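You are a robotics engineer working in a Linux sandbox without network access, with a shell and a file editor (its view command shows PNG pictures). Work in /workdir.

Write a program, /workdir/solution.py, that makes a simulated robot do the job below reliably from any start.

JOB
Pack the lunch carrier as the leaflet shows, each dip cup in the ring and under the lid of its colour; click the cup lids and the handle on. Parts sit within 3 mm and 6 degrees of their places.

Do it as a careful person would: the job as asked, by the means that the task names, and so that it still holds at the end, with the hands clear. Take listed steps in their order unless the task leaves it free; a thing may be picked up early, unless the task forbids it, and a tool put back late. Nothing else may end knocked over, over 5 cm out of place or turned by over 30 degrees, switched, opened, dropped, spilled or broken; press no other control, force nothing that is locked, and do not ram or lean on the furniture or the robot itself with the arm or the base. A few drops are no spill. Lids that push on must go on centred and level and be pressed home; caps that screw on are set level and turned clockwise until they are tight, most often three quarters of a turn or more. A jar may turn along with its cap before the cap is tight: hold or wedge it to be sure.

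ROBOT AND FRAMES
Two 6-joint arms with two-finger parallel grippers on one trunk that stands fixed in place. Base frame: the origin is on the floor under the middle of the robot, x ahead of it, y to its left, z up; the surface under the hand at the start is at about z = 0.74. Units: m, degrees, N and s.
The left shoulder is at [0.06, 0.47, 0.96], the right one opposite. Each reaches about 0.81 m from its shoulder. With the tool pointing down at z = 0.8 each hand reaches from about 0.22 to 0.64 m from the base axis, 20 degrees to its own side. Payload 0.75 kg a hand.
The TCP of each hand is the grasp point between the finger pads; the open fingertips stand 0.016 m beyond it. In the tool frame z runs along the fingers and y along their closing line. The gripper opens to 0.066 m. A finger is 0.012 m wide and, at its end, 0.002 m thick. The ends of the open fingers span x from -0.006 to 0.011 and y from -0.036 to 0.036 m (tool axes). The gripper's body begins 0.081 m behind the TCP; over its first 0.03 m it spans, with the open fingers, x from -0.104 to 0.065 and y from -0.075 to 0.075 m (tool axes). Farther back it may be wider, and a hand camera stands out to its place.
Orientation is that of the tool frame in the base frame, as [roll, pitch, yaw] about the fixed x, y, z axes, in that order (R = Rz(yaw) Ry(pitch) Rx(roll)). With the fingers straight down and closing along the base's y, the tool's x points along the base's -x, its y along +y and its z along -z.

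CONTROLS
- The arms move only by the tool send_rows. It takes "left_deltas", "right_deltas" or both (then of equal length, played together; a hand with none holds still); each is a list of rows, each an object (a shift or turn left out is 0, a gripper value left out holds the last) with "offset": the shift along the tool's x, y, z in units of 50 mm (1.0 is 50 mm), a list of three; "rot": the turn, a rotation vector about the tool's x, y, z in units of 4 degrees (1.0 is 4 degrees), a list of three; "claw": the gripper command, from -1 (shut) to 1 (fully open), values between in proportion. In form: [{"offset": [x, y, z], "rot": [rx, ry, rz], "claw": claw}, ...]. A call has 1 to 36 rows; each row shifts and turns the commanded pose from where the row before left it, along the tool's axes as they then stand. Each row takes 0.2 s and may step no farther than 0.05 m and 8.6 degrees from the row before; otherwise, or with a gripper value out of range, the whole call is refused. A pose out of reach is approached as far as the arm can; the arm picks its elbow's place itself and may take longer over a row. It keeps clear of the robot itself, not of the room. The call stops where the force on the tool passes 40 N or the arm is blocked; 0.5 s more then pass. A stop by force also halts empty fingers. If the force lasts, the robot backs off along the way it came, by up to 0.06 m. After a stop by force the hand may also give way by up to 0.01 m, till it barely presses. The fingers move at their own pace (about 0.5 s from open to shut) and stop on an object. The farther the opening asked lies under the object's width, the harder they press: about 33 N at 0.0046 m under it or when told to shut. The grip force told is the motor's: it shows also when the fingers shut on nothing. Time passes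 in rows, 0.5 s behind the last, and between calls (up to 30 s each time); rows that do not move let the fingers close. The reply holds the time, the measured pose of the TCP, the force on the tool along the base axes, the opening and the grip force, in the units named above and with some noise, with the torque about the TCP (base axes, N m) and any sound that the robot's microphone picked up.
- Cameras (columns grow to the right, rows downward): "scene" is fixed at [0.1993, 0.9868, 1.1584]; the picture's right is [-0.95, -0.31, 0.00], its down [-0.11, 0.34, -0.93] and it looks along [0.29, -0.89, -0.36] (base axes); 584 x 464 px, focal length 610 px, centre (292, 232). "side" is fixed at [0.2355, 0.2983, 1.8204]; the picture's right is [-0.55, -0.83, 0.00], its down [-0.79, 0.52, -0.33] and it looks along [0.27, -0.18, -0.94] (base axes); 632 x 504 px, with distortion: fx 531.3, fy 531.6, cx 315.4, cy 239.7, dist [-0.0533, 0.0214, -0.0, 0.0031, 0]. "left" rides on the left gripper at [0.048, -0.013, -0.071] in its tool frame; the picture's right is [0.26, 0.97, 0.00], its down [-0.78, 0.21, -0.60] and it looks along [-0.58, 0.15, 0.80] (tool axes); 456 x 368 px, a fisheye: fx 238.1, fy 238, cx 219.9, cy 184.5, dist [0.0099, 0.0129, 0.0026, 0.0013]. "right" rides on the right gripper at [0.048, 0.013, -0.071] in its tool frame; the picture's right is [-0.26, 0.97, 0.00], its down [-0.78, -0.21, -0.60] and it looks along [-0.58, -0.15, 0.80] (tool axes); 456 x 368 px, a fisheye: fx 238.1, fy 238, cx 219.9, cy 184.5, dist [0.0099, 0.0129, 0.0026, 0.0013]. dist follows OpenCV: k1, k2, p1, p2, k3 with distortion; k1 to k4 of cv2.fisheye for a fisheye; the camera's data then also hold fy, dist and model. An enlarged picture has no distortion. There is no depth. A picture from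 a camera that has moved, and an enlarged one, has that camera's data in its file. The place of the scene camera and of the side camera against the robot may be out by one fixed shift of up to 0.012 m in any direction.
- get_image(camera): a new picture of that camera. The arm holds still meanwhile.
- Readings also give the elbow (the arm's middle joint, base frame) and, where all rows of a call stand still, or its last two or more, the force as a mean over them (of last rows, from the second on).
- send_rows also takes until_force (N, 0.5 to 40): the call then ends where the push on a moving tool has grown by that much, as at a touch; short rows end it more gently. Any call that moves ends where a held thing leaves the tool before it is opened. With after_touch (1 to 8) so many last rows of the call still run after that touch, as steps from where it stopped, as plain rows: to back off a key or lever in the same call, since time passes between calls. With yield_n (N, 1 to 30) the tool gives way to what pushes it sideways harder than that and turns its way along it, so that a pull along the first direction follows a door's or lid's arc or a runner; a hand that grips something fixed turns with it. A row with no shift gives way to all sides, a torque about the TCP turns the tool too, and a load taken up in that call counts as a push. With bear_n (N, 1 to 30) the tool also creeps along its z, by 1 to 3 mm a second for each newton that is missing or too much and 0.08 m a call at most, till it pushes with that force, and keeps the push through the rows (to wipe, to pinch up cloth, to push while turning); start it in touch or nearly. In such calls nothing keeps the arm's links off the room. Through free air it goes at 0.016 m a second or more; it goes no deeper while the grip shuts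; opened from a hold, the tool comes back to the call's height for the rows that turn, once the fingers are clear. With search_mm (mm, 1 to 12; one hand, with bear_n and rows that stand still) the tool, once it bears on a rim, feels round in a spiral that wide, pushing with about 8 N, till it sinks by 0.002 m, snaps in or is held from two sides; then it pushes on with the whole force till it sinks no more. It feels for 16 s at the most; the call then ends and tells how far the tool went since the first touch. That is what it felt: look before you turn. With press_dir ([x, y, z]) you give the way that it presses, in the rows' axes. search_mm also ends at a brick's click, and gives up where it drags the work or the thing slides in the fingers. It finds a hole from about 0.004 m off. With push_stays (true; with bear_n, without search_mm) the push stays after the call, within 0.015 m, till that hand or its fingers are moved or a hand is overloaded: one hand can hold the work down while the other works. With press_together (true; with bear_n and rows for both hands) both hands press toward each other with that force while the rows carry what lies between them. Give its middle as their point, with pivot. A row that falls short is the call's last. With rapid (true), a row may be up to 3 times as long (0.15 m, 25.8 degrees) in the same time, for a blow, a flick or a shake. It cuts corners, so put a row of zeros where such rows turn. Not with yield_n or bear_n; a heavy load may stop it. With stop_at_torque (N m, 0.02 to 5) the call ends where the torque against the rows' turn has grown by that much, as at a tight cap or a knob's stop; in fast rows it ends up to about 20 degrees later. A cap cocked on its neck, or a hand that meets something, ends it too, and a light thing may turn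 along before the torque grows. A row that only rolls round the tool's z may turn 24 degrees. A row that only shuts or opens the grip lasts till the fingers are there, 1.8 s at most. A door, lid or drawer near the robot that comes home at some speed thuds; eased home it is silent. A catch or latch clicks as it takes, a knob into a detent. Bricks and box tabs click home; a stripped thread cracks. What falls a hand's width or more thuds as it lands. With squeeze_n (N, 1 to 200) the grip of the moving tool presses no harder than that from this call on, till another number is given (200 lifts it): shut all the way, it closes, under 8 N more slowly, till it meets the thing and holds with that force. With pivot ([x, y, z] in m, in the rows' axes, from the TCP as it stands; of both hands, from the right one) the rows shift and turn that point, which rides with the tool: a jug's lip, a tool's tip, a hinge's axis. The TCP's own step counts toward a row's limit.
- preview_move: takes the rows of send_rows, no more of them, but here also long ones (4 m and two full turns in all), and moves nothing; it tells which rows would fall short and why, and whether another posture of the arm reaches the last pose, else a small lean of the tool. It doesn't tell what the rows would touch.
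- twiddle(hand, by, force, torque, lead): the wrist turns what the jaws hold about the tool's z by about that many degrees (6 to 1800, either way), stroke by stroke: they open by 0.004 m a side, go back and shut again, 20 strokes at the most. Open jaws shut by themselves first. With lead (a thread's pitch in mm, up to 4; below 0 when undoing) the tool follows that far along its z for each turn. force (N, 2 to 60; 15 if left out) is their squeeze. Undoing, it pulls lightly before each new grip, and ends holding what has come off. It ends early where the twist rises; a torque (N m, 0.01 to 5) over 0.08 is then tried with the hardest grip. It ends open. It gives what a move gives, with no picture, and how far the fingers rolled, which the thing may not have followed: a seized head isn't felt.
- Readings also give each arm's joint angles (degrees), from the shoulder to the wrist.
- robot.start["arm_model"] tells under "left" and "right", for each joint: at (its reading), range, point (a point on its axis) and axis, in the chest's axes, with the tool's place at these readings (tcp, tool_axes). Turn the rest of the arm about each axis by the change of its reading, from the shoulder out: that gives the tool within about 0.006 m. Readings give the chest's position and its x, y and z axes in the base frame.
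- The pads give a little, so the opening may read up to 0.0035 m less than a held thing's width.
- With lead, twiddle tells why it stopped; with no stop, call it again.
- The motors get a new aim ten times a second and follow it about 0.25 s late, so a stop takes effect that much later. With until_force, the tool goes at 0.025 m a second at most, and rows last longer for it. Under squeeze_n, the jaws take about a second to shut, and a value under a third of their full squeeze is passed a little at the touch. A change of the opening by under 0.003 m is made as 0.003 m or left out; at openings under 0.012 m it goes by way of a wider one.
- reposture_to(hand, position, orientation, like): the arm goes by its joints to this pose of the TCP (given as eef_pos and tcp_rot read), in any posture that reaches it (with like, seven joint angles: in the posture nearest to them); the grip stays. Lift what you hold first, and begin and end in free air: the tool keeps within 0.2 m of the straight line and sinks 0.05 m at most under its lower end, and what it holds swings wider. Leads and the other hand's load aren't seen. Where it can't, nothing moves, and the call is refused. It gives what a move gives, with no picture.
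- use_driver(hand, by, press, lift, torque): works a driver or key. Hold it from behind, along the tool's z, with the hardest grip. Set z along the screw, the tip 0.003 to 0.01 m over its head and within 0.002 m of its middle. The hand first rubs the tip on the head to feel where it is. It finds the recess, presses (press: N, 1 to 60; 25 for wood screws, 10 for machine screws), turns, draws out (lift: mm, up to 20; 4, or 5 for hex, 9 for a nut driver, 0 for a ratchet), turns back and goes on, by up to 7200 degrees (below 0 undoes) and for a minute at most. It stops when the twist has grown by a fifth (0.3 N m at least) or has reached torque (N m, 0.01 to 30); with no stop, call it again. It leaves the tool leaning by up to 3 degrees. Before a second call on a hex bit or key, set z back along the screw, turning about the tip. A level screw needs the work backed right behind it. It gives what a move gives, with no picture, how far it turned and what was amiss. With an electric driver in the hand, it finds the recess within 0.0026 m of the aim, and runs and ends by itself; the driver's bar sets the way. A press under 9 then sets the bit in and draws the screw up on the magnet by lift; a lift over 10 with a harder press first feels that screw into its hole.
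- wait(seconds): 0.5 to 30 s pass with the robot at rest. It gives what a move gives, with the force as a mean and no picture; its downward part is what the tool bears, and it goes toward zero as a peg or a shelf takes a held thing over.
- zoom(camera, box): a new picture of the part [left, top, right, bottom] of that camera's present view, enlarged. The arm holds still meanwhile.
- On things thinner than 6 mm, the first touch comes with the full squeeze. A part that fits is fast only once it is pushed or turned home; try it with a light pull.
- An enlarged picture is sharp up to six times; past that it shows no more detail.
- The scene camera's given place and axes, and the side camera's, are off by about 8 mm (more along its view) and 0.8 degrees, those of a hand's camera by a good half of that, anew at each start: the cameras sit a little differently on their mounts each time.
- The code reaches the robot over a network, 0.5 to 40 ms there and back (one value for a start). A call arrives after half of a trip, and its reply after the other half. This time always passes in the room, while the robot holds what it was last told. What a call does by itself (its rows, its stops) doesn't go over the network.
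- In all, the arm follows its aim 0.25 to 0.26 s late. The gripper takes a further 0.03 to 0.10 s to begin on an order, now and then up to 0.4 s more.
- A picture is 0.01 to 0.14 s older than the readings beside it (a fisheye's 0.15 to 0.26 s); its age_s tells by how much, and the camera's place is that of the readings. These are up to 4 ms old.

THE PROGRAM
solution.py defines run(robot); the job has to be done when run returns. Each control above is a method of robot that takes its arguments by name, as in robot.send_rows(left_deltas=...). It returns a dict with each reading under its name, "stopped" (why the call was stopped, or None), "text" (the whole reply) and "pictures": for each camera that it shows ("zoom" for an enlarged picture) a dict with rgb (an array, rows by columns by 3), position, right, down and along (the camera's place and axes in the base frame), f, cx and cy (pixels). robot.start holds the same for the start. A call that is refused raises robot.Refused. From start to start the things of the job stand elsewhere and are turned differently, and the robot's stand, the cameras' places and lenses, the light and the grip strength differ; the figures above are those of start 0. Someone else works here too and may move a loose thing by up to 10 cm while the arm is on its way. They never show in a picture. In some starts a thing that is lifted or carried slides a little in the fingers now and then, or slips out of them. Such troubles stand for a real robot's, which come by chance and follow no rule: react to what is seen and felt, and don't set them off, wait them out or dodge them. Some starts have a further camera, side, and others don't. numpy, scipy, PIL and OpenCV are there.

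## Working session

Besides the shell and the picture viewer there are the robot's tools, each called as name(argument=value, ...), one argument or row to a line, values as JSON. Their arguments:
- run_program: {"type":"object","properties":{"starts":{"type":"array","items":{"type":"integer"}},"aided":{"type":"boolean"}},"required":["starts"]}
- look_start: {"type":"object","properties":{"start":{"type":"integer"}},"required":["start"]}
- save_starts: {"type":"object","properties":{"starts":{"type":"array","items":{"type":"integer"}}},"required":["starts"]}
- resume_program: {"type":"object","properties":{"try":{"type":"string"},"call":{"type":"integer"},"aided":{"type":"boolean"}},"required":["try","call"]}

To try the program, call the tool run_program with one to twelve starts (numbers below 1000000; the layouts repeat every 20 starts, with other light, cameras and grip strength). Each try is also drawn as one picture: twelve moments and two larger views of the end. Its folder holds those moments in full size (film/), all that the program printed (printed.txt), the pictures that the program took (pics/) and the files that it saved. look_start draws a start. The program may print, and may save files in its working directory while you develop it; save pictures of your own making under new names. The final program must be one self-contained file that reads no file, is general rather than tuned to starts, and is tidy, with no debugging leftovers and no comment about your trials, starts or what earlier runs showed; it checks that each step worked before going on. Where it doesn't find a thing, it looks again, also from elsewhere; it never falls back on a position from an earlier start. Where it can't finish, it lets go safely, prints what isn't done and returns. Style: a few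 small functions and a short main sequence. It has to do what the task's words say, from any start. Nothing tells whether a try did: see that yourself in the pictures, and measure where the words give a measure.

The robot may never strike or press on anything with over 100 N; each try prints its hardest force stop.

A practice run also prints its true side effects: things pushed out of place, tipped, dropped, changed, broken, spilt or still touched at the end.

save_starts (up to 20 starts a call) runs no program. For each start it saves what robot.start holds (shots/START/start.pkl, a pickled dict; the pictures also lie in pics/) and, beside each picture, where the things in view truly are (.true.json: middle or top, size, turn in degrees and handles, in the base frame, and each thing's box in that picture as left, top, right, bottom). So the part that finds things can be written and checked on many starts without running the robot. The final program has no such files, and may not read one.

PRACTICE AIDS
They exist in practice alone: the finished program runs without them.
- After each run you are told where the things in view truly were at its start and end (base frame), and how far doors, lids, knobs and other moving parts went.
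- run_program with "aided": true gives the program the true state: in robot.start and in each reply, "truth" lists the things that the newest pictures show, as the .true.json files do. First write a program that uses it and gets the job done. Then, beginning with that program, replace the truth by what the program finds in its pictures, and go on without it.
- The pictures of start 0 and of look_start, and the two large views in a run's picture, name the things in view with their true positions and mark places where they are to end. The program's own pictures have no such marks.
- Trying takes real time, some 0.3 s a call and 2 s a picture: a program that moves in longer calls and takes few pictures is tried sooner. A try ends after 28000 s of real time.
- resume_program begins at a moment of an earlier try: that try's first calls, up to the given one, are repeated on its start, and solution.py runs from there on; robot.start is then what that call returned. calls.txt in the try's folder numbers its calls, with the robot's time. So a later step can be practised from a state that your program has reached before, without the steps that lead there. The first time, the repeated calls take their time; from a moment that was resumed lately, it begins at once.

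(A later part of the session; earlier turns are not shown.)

```bash
cd /workdir; ls; ls dev; cat dev/p1_core.py
```

```text
dev
mont.py
pics
runs
shots
solution.py
start0
base0.py
build.sh
e1.py
e2.py
e3.py
fit0.py
load.py
p1_core.py
shapes0.py
view0.py
"""Pack the lunch carrier.

Every part is found by fitting its outline to the edges in the hand cameras' pictures. It is then
picked up, brought into line over its place while a camera watches both, lowered, and checked.
"""
from functools import partial

import cv2
import numpy as np
from numpy.linalg import inv, norm
from scipy.spatial.transform import Rotation

TABLE, TRAY = 0.74, 0.744                   # heights of the table top and of a tray's floor
POST, POST_TOP = 0.076, 0.168               # a post's distance from the frame's middle; its height
BASE, TIN_HEIGHT, RIM = 0.006, 0.05, 0.0626
TIP = np.array([0.0034, 0, 0.016])          # between the fingertips, in the tool frame
OPEN = 0.066
UP = np.array([0, 0, 1.0])
DOWN = np.diag([-1.0, 1, -1, 1])            # tool pointing down, closing along y


class Failed(Exception):
    """A step did not work."""


# ---------------------------------------------------------------- geometry

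def shift(x=0.0, y=0.0, z=0.0):
    T = np.eye(4)
    T[:3, 3] = x, y, z
    return T


def turn(x=0.0, y=0.0, z=0.0):
    """The pose turned by a rotation vector in degrees."""
    T = np.eye(4)
    T[:3, :3] = cv2.Rodrigues(np.radians([x, y, z]))[0]
    return T


def angles(T):
    """The rotation vector of a pose, in degrees."""
    return Rotation.from_matrix(T[:3, :3]).as_rotvec(degrees=True)


def turn_about(point, vector):
    return shift(*point) @ turn(*vector) @ shift(*-np.asarray(point))


def apply(T, points):
    return np.asarray(points) @ T[:3, :3].T + T[:3, 3]


def unit(v):
    return v / (norm(v, axis=-1, keepdims=True) + 1e-12)


def heading(v):
    return np.degrees(np.arctan2(v[1], v[0]))


def wrap(angle, period=360):
    return (angle + period / 2) % period - period / 2


def lean(T):
    """The rotation vector, in degrees, that would stand a pose upright."""
    return np.degrees(np.cross(T[:3, 2], UP))


# ---------------------------------------------------------------- outlines
# An outline takes the eye's place in the part's frame and gives the edges seen from there, as
# pieces (points, directions along the edge, directions out of the part, kind of contrast).

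def circle(radius, z, count, x=0.0):
    a = (np.arange(count) + 0.5) * 2 * np.pi / count
    out = np.c_[np.cos(a), np.sin(a), 0 * a]
    return out * radius + [x, 0, z], np.cross(UP, out), out


def segment(a, b, count, out):
    a, b = np.array(a, float), np.array(b, float)
    points = a + np.outer((np.arange(count) + 1) / (count + 1), b - a)
    return points, np.tile(unit(b - a), (count, 1)), np.tile(out, (count, 1))


def tube(points, along, radius, eye, kind):
    out = unit(np.cross(along, points - eye))
    return [(points + s * radius * out, along, s * out, kind) for s in (-1, 1)]


def cylinder(a, b, radius, eye, kind, count, ends=(0, 1), inner=False):
    """A cylinder's silhouette; with inner, also the edge between its side and its visible end."""
    a, b = np.array(a, float), np.array(b, float)
    axis = unit(b - a)
    side = eye - a - (eye - a) @ axis * axis
    front, across, limb = unit(side), np.cross(axis, unit(side)), radius / max(radius, norm(side))
    pieces = []
    for s in (-1, 1) if limb < 0.8 else ():
        out = front * limb + s * across * np.sqrt(1 - limb ** 2)
        steps = max(2, int(count * norm(b - a) / (2 * np.pi * max(radius, 0.008))))
        pieces.append((*segment(a + radius * out, b + radius * out, steps, out), kind))
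    ring = circle(1, 0, count)[0]
    out, facing = ring[:, :2] @ [front, across], ring[:, 0] > limb
    for middle, up in [((a, -axis), (b, axis))[i] for i in ends]:
        capped = (eye - middle) @ up > 0
        for seen, contrast in (facing != capped, kind), (facing & capped & inner, 'any'):
            pieces.append((middle + radius * out[seen], np.cross(axis, out[seen]), out[seen] + up, contrast))
    return pieces


def only(pieces, test):
    masks = [test(piece[0]) for piece in pieces]
    return [(p[m], along[m], out[m], kind) for (p, along, out, kind), m in zip(pieces, masks)]


def clear_of(eye, radius, low, high, solid=True):
    """A test for points not hidden from the eye by an upright cylinder, or by its wall alone."""
    def test(points):
        ray = points[:, None] + unit(eye - points)[:, None] * np.linspace(0.001, 0.16, 80)[:, None]
        r = np.hypot(ray[..., 0], ray[..., 1])
        return ~((r < radius) & (solid | (r > radius - 0.005)) & (ray[..., 2] > low) & (ray[..., 2] < high)).any(1)
    return test


def placed(outline, T, eye):
    """An outline as seen in another frame, in which its part has the pose T."""
    R = T[:3, :3].T
    return [(apply(T, p), along @ R, out @ R, kind) for p, along, out, kind in outline(apply(inv(T), eye))]


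def finger_edges(gap, side, back=0.03):
    """A finger's outer and inner edge, each from its tip to so far back."""
    tips = np.array([[0.0083, 0.0019, 0.016], [-0.0015, 0, 0.016]])
    slopes = np.array([[0.204, 0.436, -1], [-0.347, 0.097, -1]])
    return (np.stack([tips, tips + back * slopes], 1) + [0, gap / 2, 0]) * [1, side, 1]


def fingers_outline(eye):
    pieces = []
    for s in -1, 1:
        outer, inner = finger_edges(OPEN, s)
        pieces += [(*segment(*outer, 20, (1, 0.3 * s, 0)), 'dark'), (*segment(*inner, 20, (-1, -s, 0)), 'dark'),
                   (*segment(outer[0] - [0, 0.0019 * s, 0], inner[0], 8, (0, -s, 1)), 'dark')]
    return pieces


def tray_outline(eye):
    corners = [(-0.17, -0.155), (0.17, -0.155), (0.17, 0.155), (-0.17, 0.155)]
    return [(*segment((*a, 0.013), (*b, 0.013), 24, (*np.add(a, b), 0)), 'pale')
            for a, b in zip(corners, corners[1:] + corners[:1])]


def posts_outline(eye):
    pieces = []
    for x in -POST, POST:
        pieces += cylinder((x, 0, BASE), (x, 0, POST_TOP - 0.002), 0.003, eye, 'any', 14, ends=())
        pieces.append((*circle(0.0015, POST_TOP, 8, x), 'any'))
    return pieces


def frame_outline(eye):
    pieces = only([(*circle(0.0655, BASE, 90), 'any')], lambda p: abs(p[:, 1]) > 0.012)
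    for s in -1, 1:
        corners = np.array([(0.066, -0.01, BASE), (0.085, -0.01, BASE), (0.085, 0.01, BASE), (0.066, 0.01, BASE)])
        corners[:, 0] *= s
        pieces += [(*segment(a, b, 6, np.cross(b - a, UP)), 'any') for a, b in zip(corners, corners[1:])]
    return pieces + posts_outline(eye)


def rim_outline(eye):
    return tube(*circle(RIM, 0.0486, 100)[:2], 0.0015, eye, 'dark')


def tin_outline(colour, eye):
    ears = []
    for x in -POST, POST:
        ears += cylinder((x, 0, 0.0334), (x, 0, 0.0424), 0.00925, eye, 'any', 24, inner=True)
        ears.append((*circle(0.006, 0.0424, 16, x), 'any'))
    wall = cylinder((0, 0, 0.0045), (0, 0, 0.046), 0.0636, eye, colour, 60, ends=(0,))
    return rim_outline(eye) + only(ears, clear_of(eye, 0.064, 0, TIN_HEIGHT)) + wall


def ring_outline(colour, eye):
    points, along, out = circle(0.0184, 0.008, 48)
    hole = only([(points, along, -out, colour)], lambda p: (eye - p)[:, :2] @ eye[:2] * 0 + p[:, :2] @ eye[:2] > 0)
    return cylinder((0, 0, 0), (0, 0, 0.008), 0.021, eye, colour, 48) + hole


def cup_outline(colour, eye):
    return cylinder((0, 0, 0.0005), (0, 0, 0.0263), 0.017, eye, colour, 60)


def cap_outline(colour, eye):
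    return cylinder((0, 0, 0), (0, 0, 0.011), 0.0194, eye, colour, 60, inner=True)


def lid_outline(eye):
    return [(*circle(0.0635, 0.0065, 100), 'blue')] + cylinder((0, 0, 0.0215), (0, 0, 0.0298), 0.012, eye, 'dark', 30)


def handle_outline(eye):
    pieces = cylinder((-0.034, 0, 0.053), (0.034, 0, 0.053), 0.0089, eye, 'red', 36)
    bend = np.linspace(0, np.pi / 2, 7)
    wire = np.r_[np.linspace((0.038, 0, 0.053), (0.057, 0, 0.053), 6),
                 np.c_[0.0605 + 0.0155 * np.sin(bend), 0 * bend, 0.0375 + 0.0155 * np.cos(bend)],
                 np.linspace((POST, 0, 0.034), (POST, 0, 0.026), 3)]
    for s in -1, 1:
        points = wire * [s, 1, 1]
        pieces += tube(points, unit(np.gradient(points, axis=0)), 0.0025, eye, 'any')
        pieces += cylinder((s * POST, 0, 0), (s * POST, 0, 0.0213), 0.0088, eye, 'any', 24, inner=True)
    return pieces


# ---------------------------------------------------------------- pictures

CONTRASTS = {'red': (2, -2, 0), 'green': (-2, 2, 0), 'yellow': (1, 1, -2), 'blue': (-2, 0, 2), 'pale': (-2, 0, 2)}


class View:
    """A picture with its camera's pose, to which outlines are fitted."""

    def __init__(self, picture, pose):
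        self.picture, self.pose = picture, pose
        self.colour = np.log(cv2.GaussianBlur(np.float32(picture['rgb']), (0, 0), 0.8) + 30)
        self.free = np.ones(self.colour.shape[:2], np.uint8)
        self.layers = {'any': self.colour, 'dark': -1.7 * self.colour.max(2, keepdims=True)}
        self.layers.update({kind: self.colour @ np.float32(mix)[:, None] for kind, mix in CONTRASTS.items()})

    def project(self, points):
        p, local = self.picture, (np.asarray(points) - self.pose[:3, 3]) @ self.pose[:3, :3]
        scale = 1 / np.maximum(local[..., 2], 1e-3)
        if p.get('model') == 'fisheye':
            r = np.hypot(local[..., 0], local[..., 1]) + 1e-12
            angle = np.arctan2(r, local[..., 2])
            scale = angle * np.polyval([*p['dist'][::-1], 1], angle ** 2) / r
        return local[..., :2] * scale[..., None] * [p['f'], p.get('fy', p['f'])] + [p['cx'] - 0.5, p['cy'] - 0.5]

    def hide(self, points):
        """Leave out the part of the picture that these points span."""
        hull = cv2.convexHull(np.int32(np.clip(self.project(points), -9000, 9000)))
        cv2.fillConvexPoly(self.free, hull, 0)
        cv2.polylines(self.free, [hull], True, 0, 7)

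    @staticmethod
    def sample(image, pixels):
        """An image at an array (rows, columns, 2) of pixels, always with an axis for channels."""
        pixels = np.float32(np.clip(pixels, -9000, 9000))
        mode = cv2.BORDER_CONSTANT if image.dtype == np.uint8 else cv2.BORDER_REPLICATE
        return cv2.remap(image, pixels, None, cv2.INTER_LINEAR, borderMode=mode).reshape(*pixels.shape[:2], -1)

    def trace(self, outline, T):
        """For each kind of contrast: the outline's points, their pixels and their outward normals."""
        pieces = placed(outline, T, self.pose[:3, 3])
        for kind in dict.fromkeys(piece[3] for piece in pieces if len(piece[0])):
            points, along, out = (np.concatenate([p[i] for p in pieces if p[3] == kind]) for i in range(3))
            pixels = self.project(points)
            normals = unit(self.project(points + 1e-4 * along) - pixels)[:, ::-1] * [1, -1]
            normals *= np.sign(((self.project(points + 1e-4 * unit(out)) - pixels) * normals).sum(1))[:, None]
            yield kind, points, pixels, normals

    def edges(self, kind, pixels, normals, reach):
        """Along each normal: where edges lie, how clear they are, and whether the point is in view."""
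        steps = np.arange(-reach, reach + 1.0)
        line = pixels[:, None] + normals[:, None] * steps[:, None]
        a, b, c = (self.sample(self.layers[kind], line + k * normals[:, None, ::-1] * [1, -1]) for k in (-1.5, 0, 1.5))
        slope = np.gradient(a + b + c, axis=1) / 3
        slope = norm(slope, axis=2) if kind == 'any' else -slope[..., 0]
        before, here, after = slope[:, :-2], slope[:, 1:-1], slope[:, 2:]
        free = self.sample(self.free, line)[..., 0] > 0
        skew = 0.8 * norm(c - a, axis=2)[:, 1:-1]
        weight = (here > np.maximum(before, 0)) * (here >= after) * here ** 2 / (here ** 2 + 0.05 ** 2 + skew ** 2)
        offset = steps[1:-1] + np.clip(0.5 * (before - after) / np.minimum(before - 2 * here + after, -1e-9), -0.5, 0.5)
        return offset, weight * free[:, 1:-1], free[:, reach]

    def search(self, outline, poses, span):
        """Of these poses, each moved across the view by up to span, the one that lies best on edges."""
        middle = poses[0][:3, 3]
        across = np.linalg.svd([middle - self.pose[:3, 3]])[2][1:]
        pixel = 1e-3 / norm(self.project(middle + 1e-3 * across) - self.project(middle), axis=1).mean()
        blur = max(1.2, span / pixel / 16)
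        steps = np.arange(-span, span, 1.3 * blur * pixel)
        moves = np.stack(np.meshgrid(steps, steps), -1).reshape(-1, 2) @ across
        slides, slopes, best = self.project(middle + moves) - self.project(middle), {}, (-1, poses[0])
        for T in poses:
            score, count = 0, 0
            for kind, _, pixels, normals in self.trace(outline, T):
                if kind not in slopes:
                    soft = cv2.GaussianBlur(self.layers[kind], (0, 0), blur)
                    slopes[kind] = [cv2.Sobel(soft, cv2.CV_32F, *d, scale=blur / 8) for d in ((1, 0), (0, 1))]
                at = pixels + slides[:, None]
                gx, gy = (self.sample(g, at) for g in slopes[kind])
                slope = gx * normals[:, :1] + gy * normals[:, 1:]
                slope = (slope ** 2).sum(2) if kind == 'any' else np.minimum(slope[..., 0], 0) ** 2
                skew = ((gx * normals[:, 1:] - gy * normals[:, :1]) ** 2).sum(2)
                free = self.sample(self.free, at)[..., 0] > 0
                score = score + np.where(free, slope / (slope + 0.04 ** 2 + 6 * skew), 0.3).sum(1)
                count += len(pixels)
            if score.max() / count > best[0]:
                best = score.max() / count, shift(*moves[score.argmax()]) @ T
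        return best[1], blur

    def fit(self, outline, T, blur, slack):
        """Draw the outline on to the nearest edges, ever more finely.

        slack: how far the pose may be out (m along the axes, degrees about them).
        Gives the pose, the share of the outline in view that lies on edges, and the covariance.
        """
        first, prior = T, 1 / np.r_[slack[:3], np.radians(slack[3:])] ** 2
        for width in [*np.geomspace(2 * blur, 0.7, 9), 0.7]:
            traced = list(self.trace(outline, T))
            points, pixels, normals = (np.concatenate([t[i] for t in traced]) for i in (1, 2, 3))
            found = [self.edges(kind, px, n, int(3 * width + 3)) for kind, _, px, n in traced]
            offset, weight, seen = map(np.concatenate, zip(*found))
            G = np.stack([((self.project(points + 1e-5 * e) - pixels) * normals).sum(1) / 1e-5 for e in np.eye(3)], 1)
            J, step = np.c_[G, np.cross(points - T[:3, 3], G)], np.zeros(6)
            gone = np.r_[T[:3, 3] - first[:3, 3], np.radians(angles(T @ inv(first)))]
            for _ in range(4):
                pull = weight * np.exp(-0.5 * ((offset - (J @ step)[:, None]) / width) ** 2)
                match = pull.sum(1) / (pull.sum(1) + 0.15)
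                target = (pull * offset).sum(1) / (pull.sum(1) + 1e-12)
                weighted = J.T * match / (2 * width) ** 2
                covariance = inv(weighted @ J + np.diag(prior))
                step = covariance @ (weighted @ target - prior * gone)
            T = shift(*step[:3]) @ turn_about(T[:3, 3], np.degrees(step[3:])) @ T
        return T, (match * seen).sum() / max(seen.sum(), 0.4 * len(seen)), covariance

    def locate(self, outline, poses, span, tilt=4.0):
        T, blur = self.search(outline, poses, span)
        return self.fit(outline, T, blur + 0.5, (0.015, 0.015, 0.015, tilt, tilt, 5))


# ---------------------------------------------------------------- arms

UPPER, FORE, HAND = 0.3058, 0.3, 0.2
WRIST_TO_TOOL = turn(y=-90) @ DOWN


def camera_pose(picture):
    T = shift(*picture['position'])
    T[:3, :3] = Rotation.from_matrix(np.transpose([picture[k] for k in ('right', 'down', 'along')])).as_matrix()
    return T


class Arm:
    """One arm. It learns how its tool truly leans and how far each joint trails its command."""

    def __init__(self, robot, side):
        self.robot, self.side = robot, side
        self.shoulder = np.array(robot.start['arm_model'][side]['point'][1]) + robot.start['chest position']
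        self.take(robot.start)
        self.command = self.read.copy()
        self.wide = View(robot.start['pictures'][side], np.eye(4))
        self.camera = self.told_camera = inv(self.read) @ camera_pose(self.wide.picture)
        self.offsets, self.doubt = np.zeros(7), np.diag([2, 2, 2, 1.5, 2, 0.5, 0.5]) ** 2
        self.trail = np.array([[-0.2, -0.6, -0.75, -0.3, -0.25, -0.4], [0.3, 1.45, 0.25, 0.3, 0.55, 0.5]])
        self.held = None

    def take(self, reply):
        self.read = shift(*reply[self.side + '_eef_pos'])
        self.read[:3, :3] = Rotation.from_euler('xyz', reply[self.side + '_tcp_rot'], degrees=True).as_matrix()
        self.gap, self.force = reply[self.side + '_finger_gap'], np.array(reply[self.side + '_wrist_force'])
        self.reply = reply

    def wrist(self, T):
        return T[:3, 3] - HAND * T[:3, 2] - self.shoulder

    def joints(self, T):
        """The joint angles for a pose, in degrees: waist, shoulder, elbow and the wrist's three."""
        w = self.wrist(T)
        d = np.clip(norm(w), 0.05, UPPER + FORE - 1e-6)
        lift = np.degrees(np.arcsin(w[2] / norm(w)) + np.arccos((UPPER ** 2 + d ** 2 - FORE ** 2) / (2 * UPPER * d)))
        bend = np.degrees(np.arccos((d ** 2 - UPPER ** 2 - FORE ** 2) / (2 * UPPER * FORE)))
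        M = inv(turn(z=heading(w)) @ turn(y=bend - lift)) @ T @ inv(WRIST_TO_TOOL)
        pitch = np.degrees(np.arccos(np.clip(M[0, 0], -1, 1)))
        return np.array([heading(w), lift, bend, heading((-M[2, 0], M[1, 0])), pitch, heading((M[0, 2], M[0, 1]))])

    def forward(self, q):
        return (shift(*self.shoulder) @ turn(z=q[0]) @ turn(y=-q[1]) @ shift(UPPER) @ turn(y=q[2]) @ shift(FORE)
                @ turn(x=q[3]) @ turn(y=q[4]) @ shift(HAND) @ turn(x=q[5]) @ WRIST_TO_TOOL)

    def reaches(self, T, stretch=0.594):
        T = self.as_read(T)
        q = self.joints(T)
        return 0.2 < norm(self.wrist(T)) < stretch and abs(q[3]) < 150 and 15 < q[4] < 120 and abs(q[5]) < 165

    def error_axes(self, T):
        """The axes about which the offsets of the joints and of the camera's mount turn the tool."""
        q = self.joints(T)
        forearm = turn(z=q[0]) @ turn(y=q[2] - q[1])
        return np.c_[UP, forearm[:3, 1], forearm[:3, 0], (forearm @ turn(x=q[3]))[:3, 1], T[:3, 2], T[:3, :2]]

    def as_read(self, T):
        return turn_about(T[:3, 3], -self.error_axes(T) @ self.offsets) @ T

    @property
    def pose(self):
        """Where the tool is thought to be."""
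        return turn_about(self.read[:3, 3], self.error_axes(self.read) @ self.offsets) @ self.read

    def learn(self, rows, misses, noise):
        """Improve the offsets from measurements: rows @ (change of the offsets) = misses."""
        self.doubt = self.doubt + 0.15 ** 2 * np.eye(7)
        gain = self.doubt @ rows.T @ inv(rows @ self.doubt @ rows.T + noise)
        self.offsets = self.offsets + gain @ misses
        self.doubt = self.doubt - gain @ rows @ self.doubt

    def send(self, poses, **options):
        """Command a series of poses. Gives the reason if the arm was stopped."""
        for first in range(0, len(poses), 36):
            rows = []
            for T in poses[first:first + 36]:
                step, self.command = inv(self.command) @ T, T
                rows.append({'offset': (step[:3, 3] / 0.05).tolist(), 'rot': (angles(step) / 4).tolist()})
            self.take(self.robot.send_rows(**{self.side + '_deltas': rows}, **options))
            if self.reply['stopped']:
                self.command = self.read.copy()
                return self.reply['stopped']
        return None

    def move(self, T, stride=0.04, spin=None):
        """Go straight to a pose, each joint commanded as far beyond it as it will trail.

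        spin: the turn about the vertical on the way, where the shorter one won't do.
        """
        goal, start = self.as_read(T), self.read
        if spin is None:
            spin = angles(goal @ inv(start))[2]
        way, rest = goal[:3, 3] - start[:3, 3], angles(inv(turn(z=spin) @ start) @ goal)
        count = int(1.3 * max(norm(way) / stride, (abs(spin) + norm(rest)) / 7) + 1)
        share = np.linspace(0, 1, count + 1)[1:]
        before, poses, side = self.joints(start), [], np.full(6, 0.5)
        for s in share - 0.3 * np.sin(2 * np.pi * share) / (2 * np.pi):
            q = self.joints(shift(*s * way) @ turn_about(start[:3, 3], s * spin * UP) @ start @ turn(*s * rest))
            change, before = wrap(q - before), q
            side = np.where(abs(change) > 0.04, change > 0, side)
            aim = q + self.trail[0] + side * (self.trail[1] - self.trail[0])
            poses.append(self.forward(aim))
        stopped = self.send(self.subdivide(poses) + [poses[-1]])
        if not stopped:
            missed = np.clip(wrap(before - self.joints(self.read)), -0.5, 0.5)
            self.trail += missed * np.where([side == 0, side == 1], 0.8, 0.4)
        return stopped

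    def subdivide(self, poses):
        """The poses, with more between them where a step would be too long for one row."""
        last, fine = self.command, []
        for T in poses:
            step = inv(last) @ T
            count = int(max(norm(step[:3, 3]) / 0.048, norm(angles(step)) / 8.4)) + 1
            fine += [last @ shift(*step[:3, 3] * k / count) @ turn(*angles(step) * k / count) for k in range(1, count)]
            fine.append(T)
            last = T
        return fine

    def settle(self, T, within=0.001, tries=5):
        for _ in range(tries):
            miss = inv(T) @ self.pose
            if norm(miss[:3, 3]) < within and norm(angles(miss)) < 0.6:
                break
            self.move(T)

    def grip(self, gap, **options):
        claw = float(np.clip(2 * gap / OPEN - 1, -1, 1))
        self.take(self.robot.send_rows(**{self.side + '_deltas': [{'claw': claw}]}, **options))

    def look(self, points=None, masked=True):
        """A picture by the hand's camera: the whole one, or enlarged about these points."""
        if points is None:
            picture = self.robot.get_image(camera=self.side)['pictures'][self.side]
        else:
            pixels = self.wide.project(apply(inv(self.pose @ self.camera), points))
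            size = self.wide.free.shape[::-1]
            low = np.clip(pixels.min(0), 0, np.subtract(size, 80))
            high = np.clip(pixels.max(0), low + 80, size)
            picture = self.robot.zoom(camera=self.side, box=[int(k) for k in (*low, *high)])['pictures']['zoom']
        self.read = camera_pose(picture) @ inv(self.told_camera)
        view = View(picture, self.pose @ self.camera)
        for s in (-1, 1) if masked else ():
            edges = np.concatenate([finger_edges(self.gap, s, back) for back in (0.02, 0.04, 0.07)]).reshape(-1, 3)
            view.hide(apply(self.pose, np.r_[edges, [[-0.03, s * (self.gap / 2 + 0.035), -0.05]]]))
        return view

    def find_fingers(self):
        """Correct the camera's place on the hand by where it sees the open fingers."""
        view = self.look(apply(self.pose, [[0.02, -0.06, -0.014], [-0.03, 0.06, -0.014], [0.025, 0, 0.016]]), False)
        view.pose = self.told_camera
        towards = unit(TIP - self.told_camera[:3, 3])
        guess, blur = view.search(fingers_outline, [shift(*d * towards) for d in np.arange(-0.012, 0.013, 0.002)], 0.012)
        T, quality, _ = view.fit(fingers_outline, guess, blur, (0.01, 0.01, 0.01, 0.3, 0.3, 0.3))
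        if quality > 0.65:
            self.camera = inv(T) @ self.told_camera
        return quality > 0.65
```

```bash
cd /workdir; ls start0/pics runs runs/007_start1 runs/006_start3 | head -80; cat dev/e3.py; cat dev/load.py; cat dev/build.sh; cat mont.py
```

```text
runs:
002_start0
004_start0
005_start0
005_start1
005_start7
006_start3
007_start1
007_start12
007_start13
007_start14
007_start18
007_start19
007_start2
007_start4
007_start6
007_start9

runs/006_start3:
calls.txt
data.pkl
film
film.png
pics
printed.txt
solution.py

runs/007_start1:
calls.txt
data.pkl
film
film.png
pics
printed.txt
solution.py

start0/pics:
000_left.json
000_left.png
000_right.json
000_right.png
000_scene.json
000_scene.png
000_side.json
000_side.png
import pickle
def run(robot):
    np.set_printoptions(precision=2,suppress=True,linewidth=200)
    L,R=Arm(robot,'left'),Arm(robot,'right'); pics=[]
    for a,s in((L,1),(R,-1)):
        print(a.side,a.joints(a.read),(a.forward(a.joints(a.read))-a.read).round(5).any())
        a.move(shift(0.36,s*0.3,1.05)@DOWN)
    for a,s in((L,1),(R,-1)):
        for x,y,z,tilt in((0.36,0.42,1.05,0),(0.36,0.15,1.05,0),(0.52,0.30,1.05,0)):
            a.move(shift(x,s*y if s>0 else -(y-0.12 if y>.2 else 0.1),z)@DOWN); a.send([a.command])
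            v=a.look(); pics.append(dict(side=a.side,pic=v.picture,read=a.read.copy(),told=a.told_camera))
            if y==0.42: print(a.find_fingers(), (a.camera@inv(a.told_camera))[:3,3]*1e3, a.camera[:3,3]*1e3)
            pics[-1]['cam']=a.camera
        a.move(shift(0.36,s*0.35,1.05)@DOWN)
    pickle.dump(pics,open('data.pkl','wb'))
    if abs(robot.start['left_eef_pos'][0]*1e4)%3<1.1:
      rng=np.random.default_rng(1)
      for k in range(4):
        T=shift(0.36+rng.uniform(0,.06),0.08+rng.uniform(0,.1),1.0)@turn(z=rng.uniform(-90,90))@DOWN
        for d in [(0,0,0),(0,0,0),(0,0,0),(0,0,0),(.002,0,-.004),(0,0,0),(0,-.002,-.004),(0,0,-.004),(-.001,0,-.004),(0,0,-.004),(0,0,-.004)]:
            T=shift(*d)@T; L.move(T); print(np.array(d)*1e3,(L.pose[:3,3]-T[:3,3])*1e3,angles(L.pose@inv(T)),L.trail.ravel())
exec(''.join(open('/workdir/dev/'+f).read() for f in('base0.py','view0.py','fit0.py','shapes0.py')))
np.set_printoptions(precision=1,suppress=True,linewidth=200)
from PIL import Image
import json,glob
def picfile(f):
    p=json.load(open(f[:-4]+'.json')); p['rgb']=np.array(Image.open(f).convert('RGB')); return p
def tpose(t): return pose([*t['centre'][:2],t['foot_top_z'][0]],rz(t['yaw']))
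#!/bin/bash
cd /workdir/dev; cat "$@" > ../solution.py
import sys
from PIL import Image, ImageDraw
def mont(files,out,cols=3,scale=1.0):
    ims=[Image.open(f).convert('RGB') for f in files]
    w=int(max(i.width for i in ims)*scale); h=int(max(i.height for i in ims)*scale)
    W=Image.new('RGB',(w*min(cols,len(ims)),h*((len(ims)+cols-1)//cols)))
    for k,(i,f) in enumerate(zip(ims,files)):
        i=i.resize((int(i.width*scale),int(i.height*scale)),Image.LANCZOS)
        ImageDraw.Draw(i).text((3,3),f.split('/')[-1][:-4],fill=(255,255,0))
        W.paste(i,(k%cols*w,k//cols*h))
    W.save(out)
if __name__=='__main__':
    mont(sys.argv[3:],'/tmp/m.png',int(sys.argv[1]),float(sys.argv[2]))
```

View /workdir/start0/pics/000_scene.png

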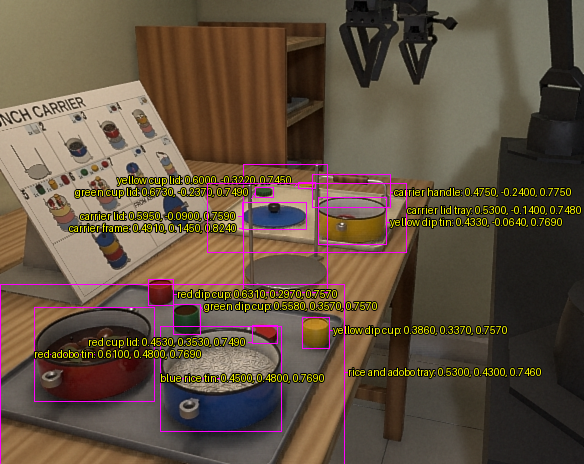

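View /workdir/start0/pics/000_side.png

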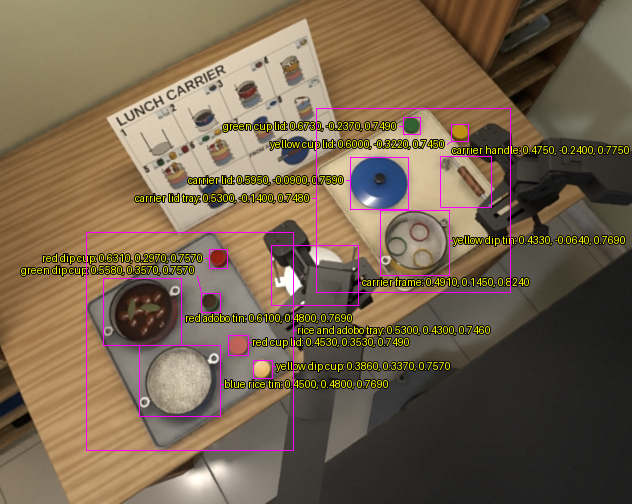

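```bash
cd /workdir; ls runs/007_start12/pics runs/006_start3/pics runs/002_start0/pics runs/004_start0/pics; python mont.py 3 1.0 $(ls runs/007_start12/pics/*.png | grep -v zoom | tail -6)
```

```text
runs/002_start0/pics:
000_left.json
000_left.png
000_right.json
000_right.png
000_scene.json
000_scene.png
000_side.json
000_side.png
001_zoom.json
001_zoom.png
002_zoom.json
002_zoom.png
003_zoom.json
003_zoom.png
004_zoom.json
004_zoom.png
005_zoom.json
005_zoom.png
006_zoom.json
006_zoom.png
007_zoom.json
007_zoom.png
008_zoom.json
008_zoom.png
009_zoom.json
009_zoom.png
010_zoom.json
010_zoom.png
011_zoom.json
011_zoom.png
012_zoom.json
012_zoom.png

runs/004_start0/pics:
000_left.json
000_left.png
000_right.json
000_right.png
000_scene.json
000_scene.png
000_side.json
000_side.png
044_left.json
044_left.png
047_left.json
047_left.png
050_left.json
050_left.png
051_zoom.json
051_zoom.png

runs/006_start3/pics:
000_left.json
000_left.png
000_right.json
000_right.png
000_scene.json
000_scene.png
000_side.json
000_side.png
007_right.json
007_right.png
008_zoom.json
008_zoom.png
012_right.json
012_right.png
013_zoom.json
013_zoom.png
018_right.json
018_right.png
019_zoom.json
019_zoom.png
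022_right.json
022_right.png
023_zoom.json
023_zoom.png
030_zoom.json
030_zoom.png
032_zoom.json
032_zoom.png
036_zoom.json
036_zoom.png
038_zoom.json
038_zoom.png
042_zoom.json
042_zoom.png
044_zoom.json
044_zoom.png
048_zoom.json
048_zoom.png
050_zoom.json
050_zoom.png
054_zoom.json
054_zoom.png
056_zoom.json
056_zoom.png
060_zoom.json
060_zoom.png
062_zoom.json
062_zoom.png
066_zoom.json
066_zoom.png
068_zoom.json
068_zoom.png
072_zoom.json
072_zoom.png
074_zoom.json
074_zoom.png
078_zoom.json
078_zoom.png
080_zoom.json
080_zoom.png
084_zoom.json
084_zoom.png
086_zoom.json
086_zoom.png

runs/007_start12/pics:
000_left.json
000_left.png
000_right.json
000_right.png
000_scene.json
000_scene.png
000_side.json
000_side.png
006_left.json
006_left.png
007_zoom.json
007_zoom.png
010_left.json
010_left.png
014_left.json
014_left.png
018_right.json
018_right.png
019_zoom.json
019_zoom.png
023_right.json
023_right.png
026_right.json
026_right.png
```

View /tmp/m.png

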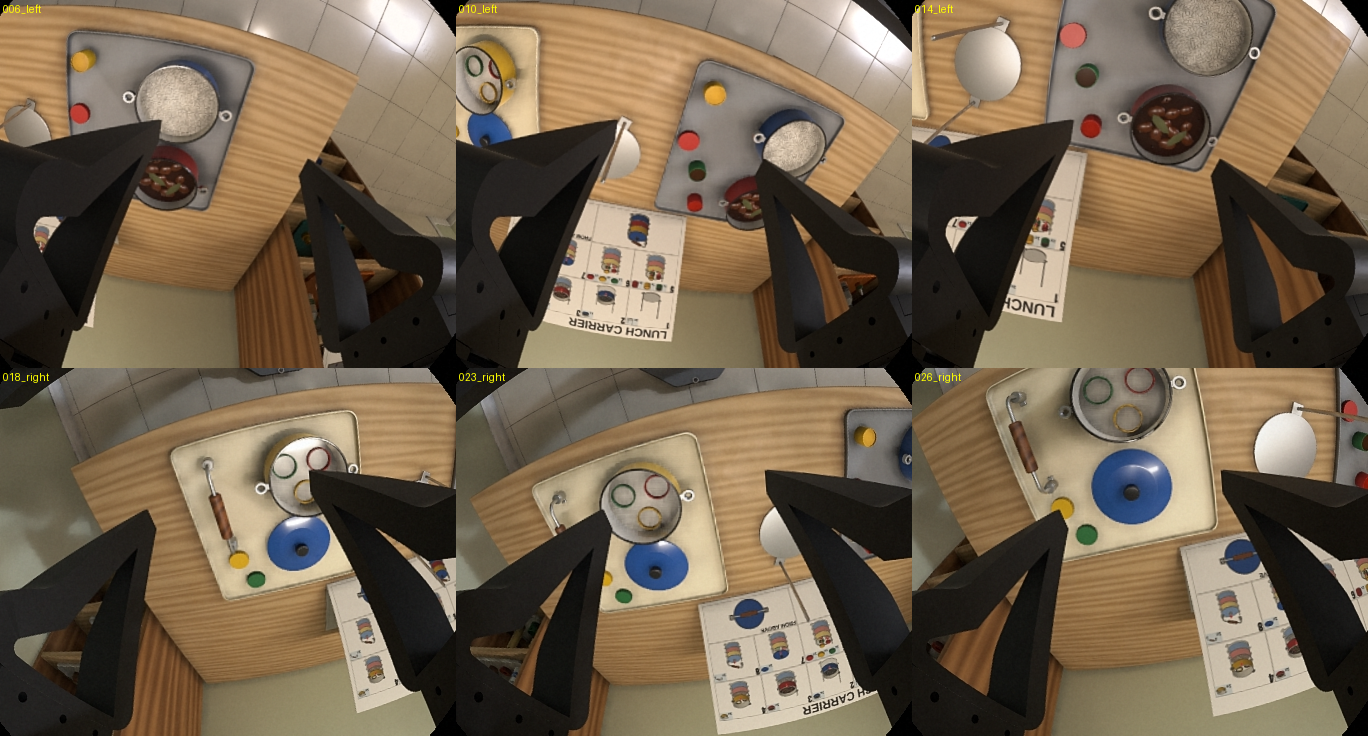

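```bash
cd /workdir; cat > dev/lay.py <<'E'
import json,glob,numpy as np
def layout(s):
    D={}
    for f in sorted(glob.glob(f'/workdir/shots/{s}/pics/*.true.json')+glob.glob(f'/workdir/shots/{s+20}/pics/*.true.json')):
        j=json.load(open(f)); 
        for t in (j if isinstance(j,list) else j.get('things',j.get('truth'))): D.setdefault(t['name'],t)
    return D
if __name__=='__main__':
  print(json.dumps(layout(0)['carrier handle'])); print(json.dumps(layout(1)['carrier handle']))
  for s in range(20):
    D=layout(s); c=lambda n:np.array(D[n]['centre'][:2])
    dl=lambda n:np.hypot(*(c(n)-[.06,.47])); dr=lambda n:np.hypot(*(c(n)-[.06,-.47]))
    tx=c('carrier lid tray')[0]; yc=(c('carrier lid tray')[1]+c('rice and adobo tray')[1])/2
    print(f"{s:2d} tx {tx:.2f} yc {yc:+.3f} fr {c('carrier frame')} yaw {D['carrier frame']['yaw']:6.1f} L{dl('carrier frame'):.2f} R{dr('carrier frame'):.2f}| Ytin {c('yellow dip tin')} L{dl('yellow dip tin'):.2f} R{dr('yellow dip tin'):.2f} y{D['yellow dip tin']['yaw']:5.0f}| lid L{dl('carrier lid'):.2f} R{dr('carrier lid'):.2f} | hd R{dr('carrier handle'):.2f} y{D['carrier handle']['yaw']:5.0f}| B {dl('blue rice tin'):.2f} y{D['blue rice tin']['yaw']:4.0f} Rd {dl('red adobo tin'):.2f} y{D['red adobo tin']['yaw']:4.0f}|", *[f"{dl(n):.2f}" for n in('red dip cup','green dip cup','yellow dip cup','red cup lid')], *[f"{dr(n):.2f}" for n in('green cup lid','yellow cup lid')])
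E
python dev/lay.py
```

```text
{"name": "carrier handle", "centre": [0.475, -0.24, 0.775], "size": [0.17, 0.019, 0.062], "yaw": 0.0, "tilt": 0, "foot_top_z": [0.744, 0.805], "box": [-39, 29, 25, 131]}
{"name": "carrier handle", "centre": [0.339, -0.294, 0.755], "size": [0.17, 0.019, 0.062], "yaw": 118.0, "tilt": 91, "foot_top_z": [0.743, 0.767], "box": [-31, 7, 40, 79]}
 0 tx 0.53 yc +0.145 fr [0.491 0.145] yaw -113.0 L0.54 R0.75| Ytin [ 0.433 -0.064] L0.65 R0.55 y   90| lid L0.77 R0.66 | hd R0.47 y    0| B 0.39 y -90 Rd 0.55 y -90| 0.60 0.51 0.35 0.41 0.66 0.56
 1 tx 0.43 yc +0.095 fr [0.486 0.112] yaw   -5.0 L0.56 R0.72| Ytin [ 0.333 -0.108] L0.64 R0.45 y  -84| lid L0.74 R0.57 | hd R0.33 y  118| B 0.29 y -90 Rd 0.45 y -90| 0.54 0.45 0.31 0.38 0.53 0.38Traceback (most recent call last):
  File "/workdir/dev/lay.py", line 13, in <module>
    tx=c('carrier lid tray')[0]; yc=(c('carrier lid tray')[1]+c('rice and adobo tray')[1])/2
                                                              ~^^^^^^^^^^^^^^^^^^^^^^^
  File "/workdir/dev/lay.py", line 11, in <lambda>
    D=layout(s); c=lambda n:np.array(D[n]['centre'][:2])
                                     ~^^^
KeyError: 'rice and adobo tray'
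```

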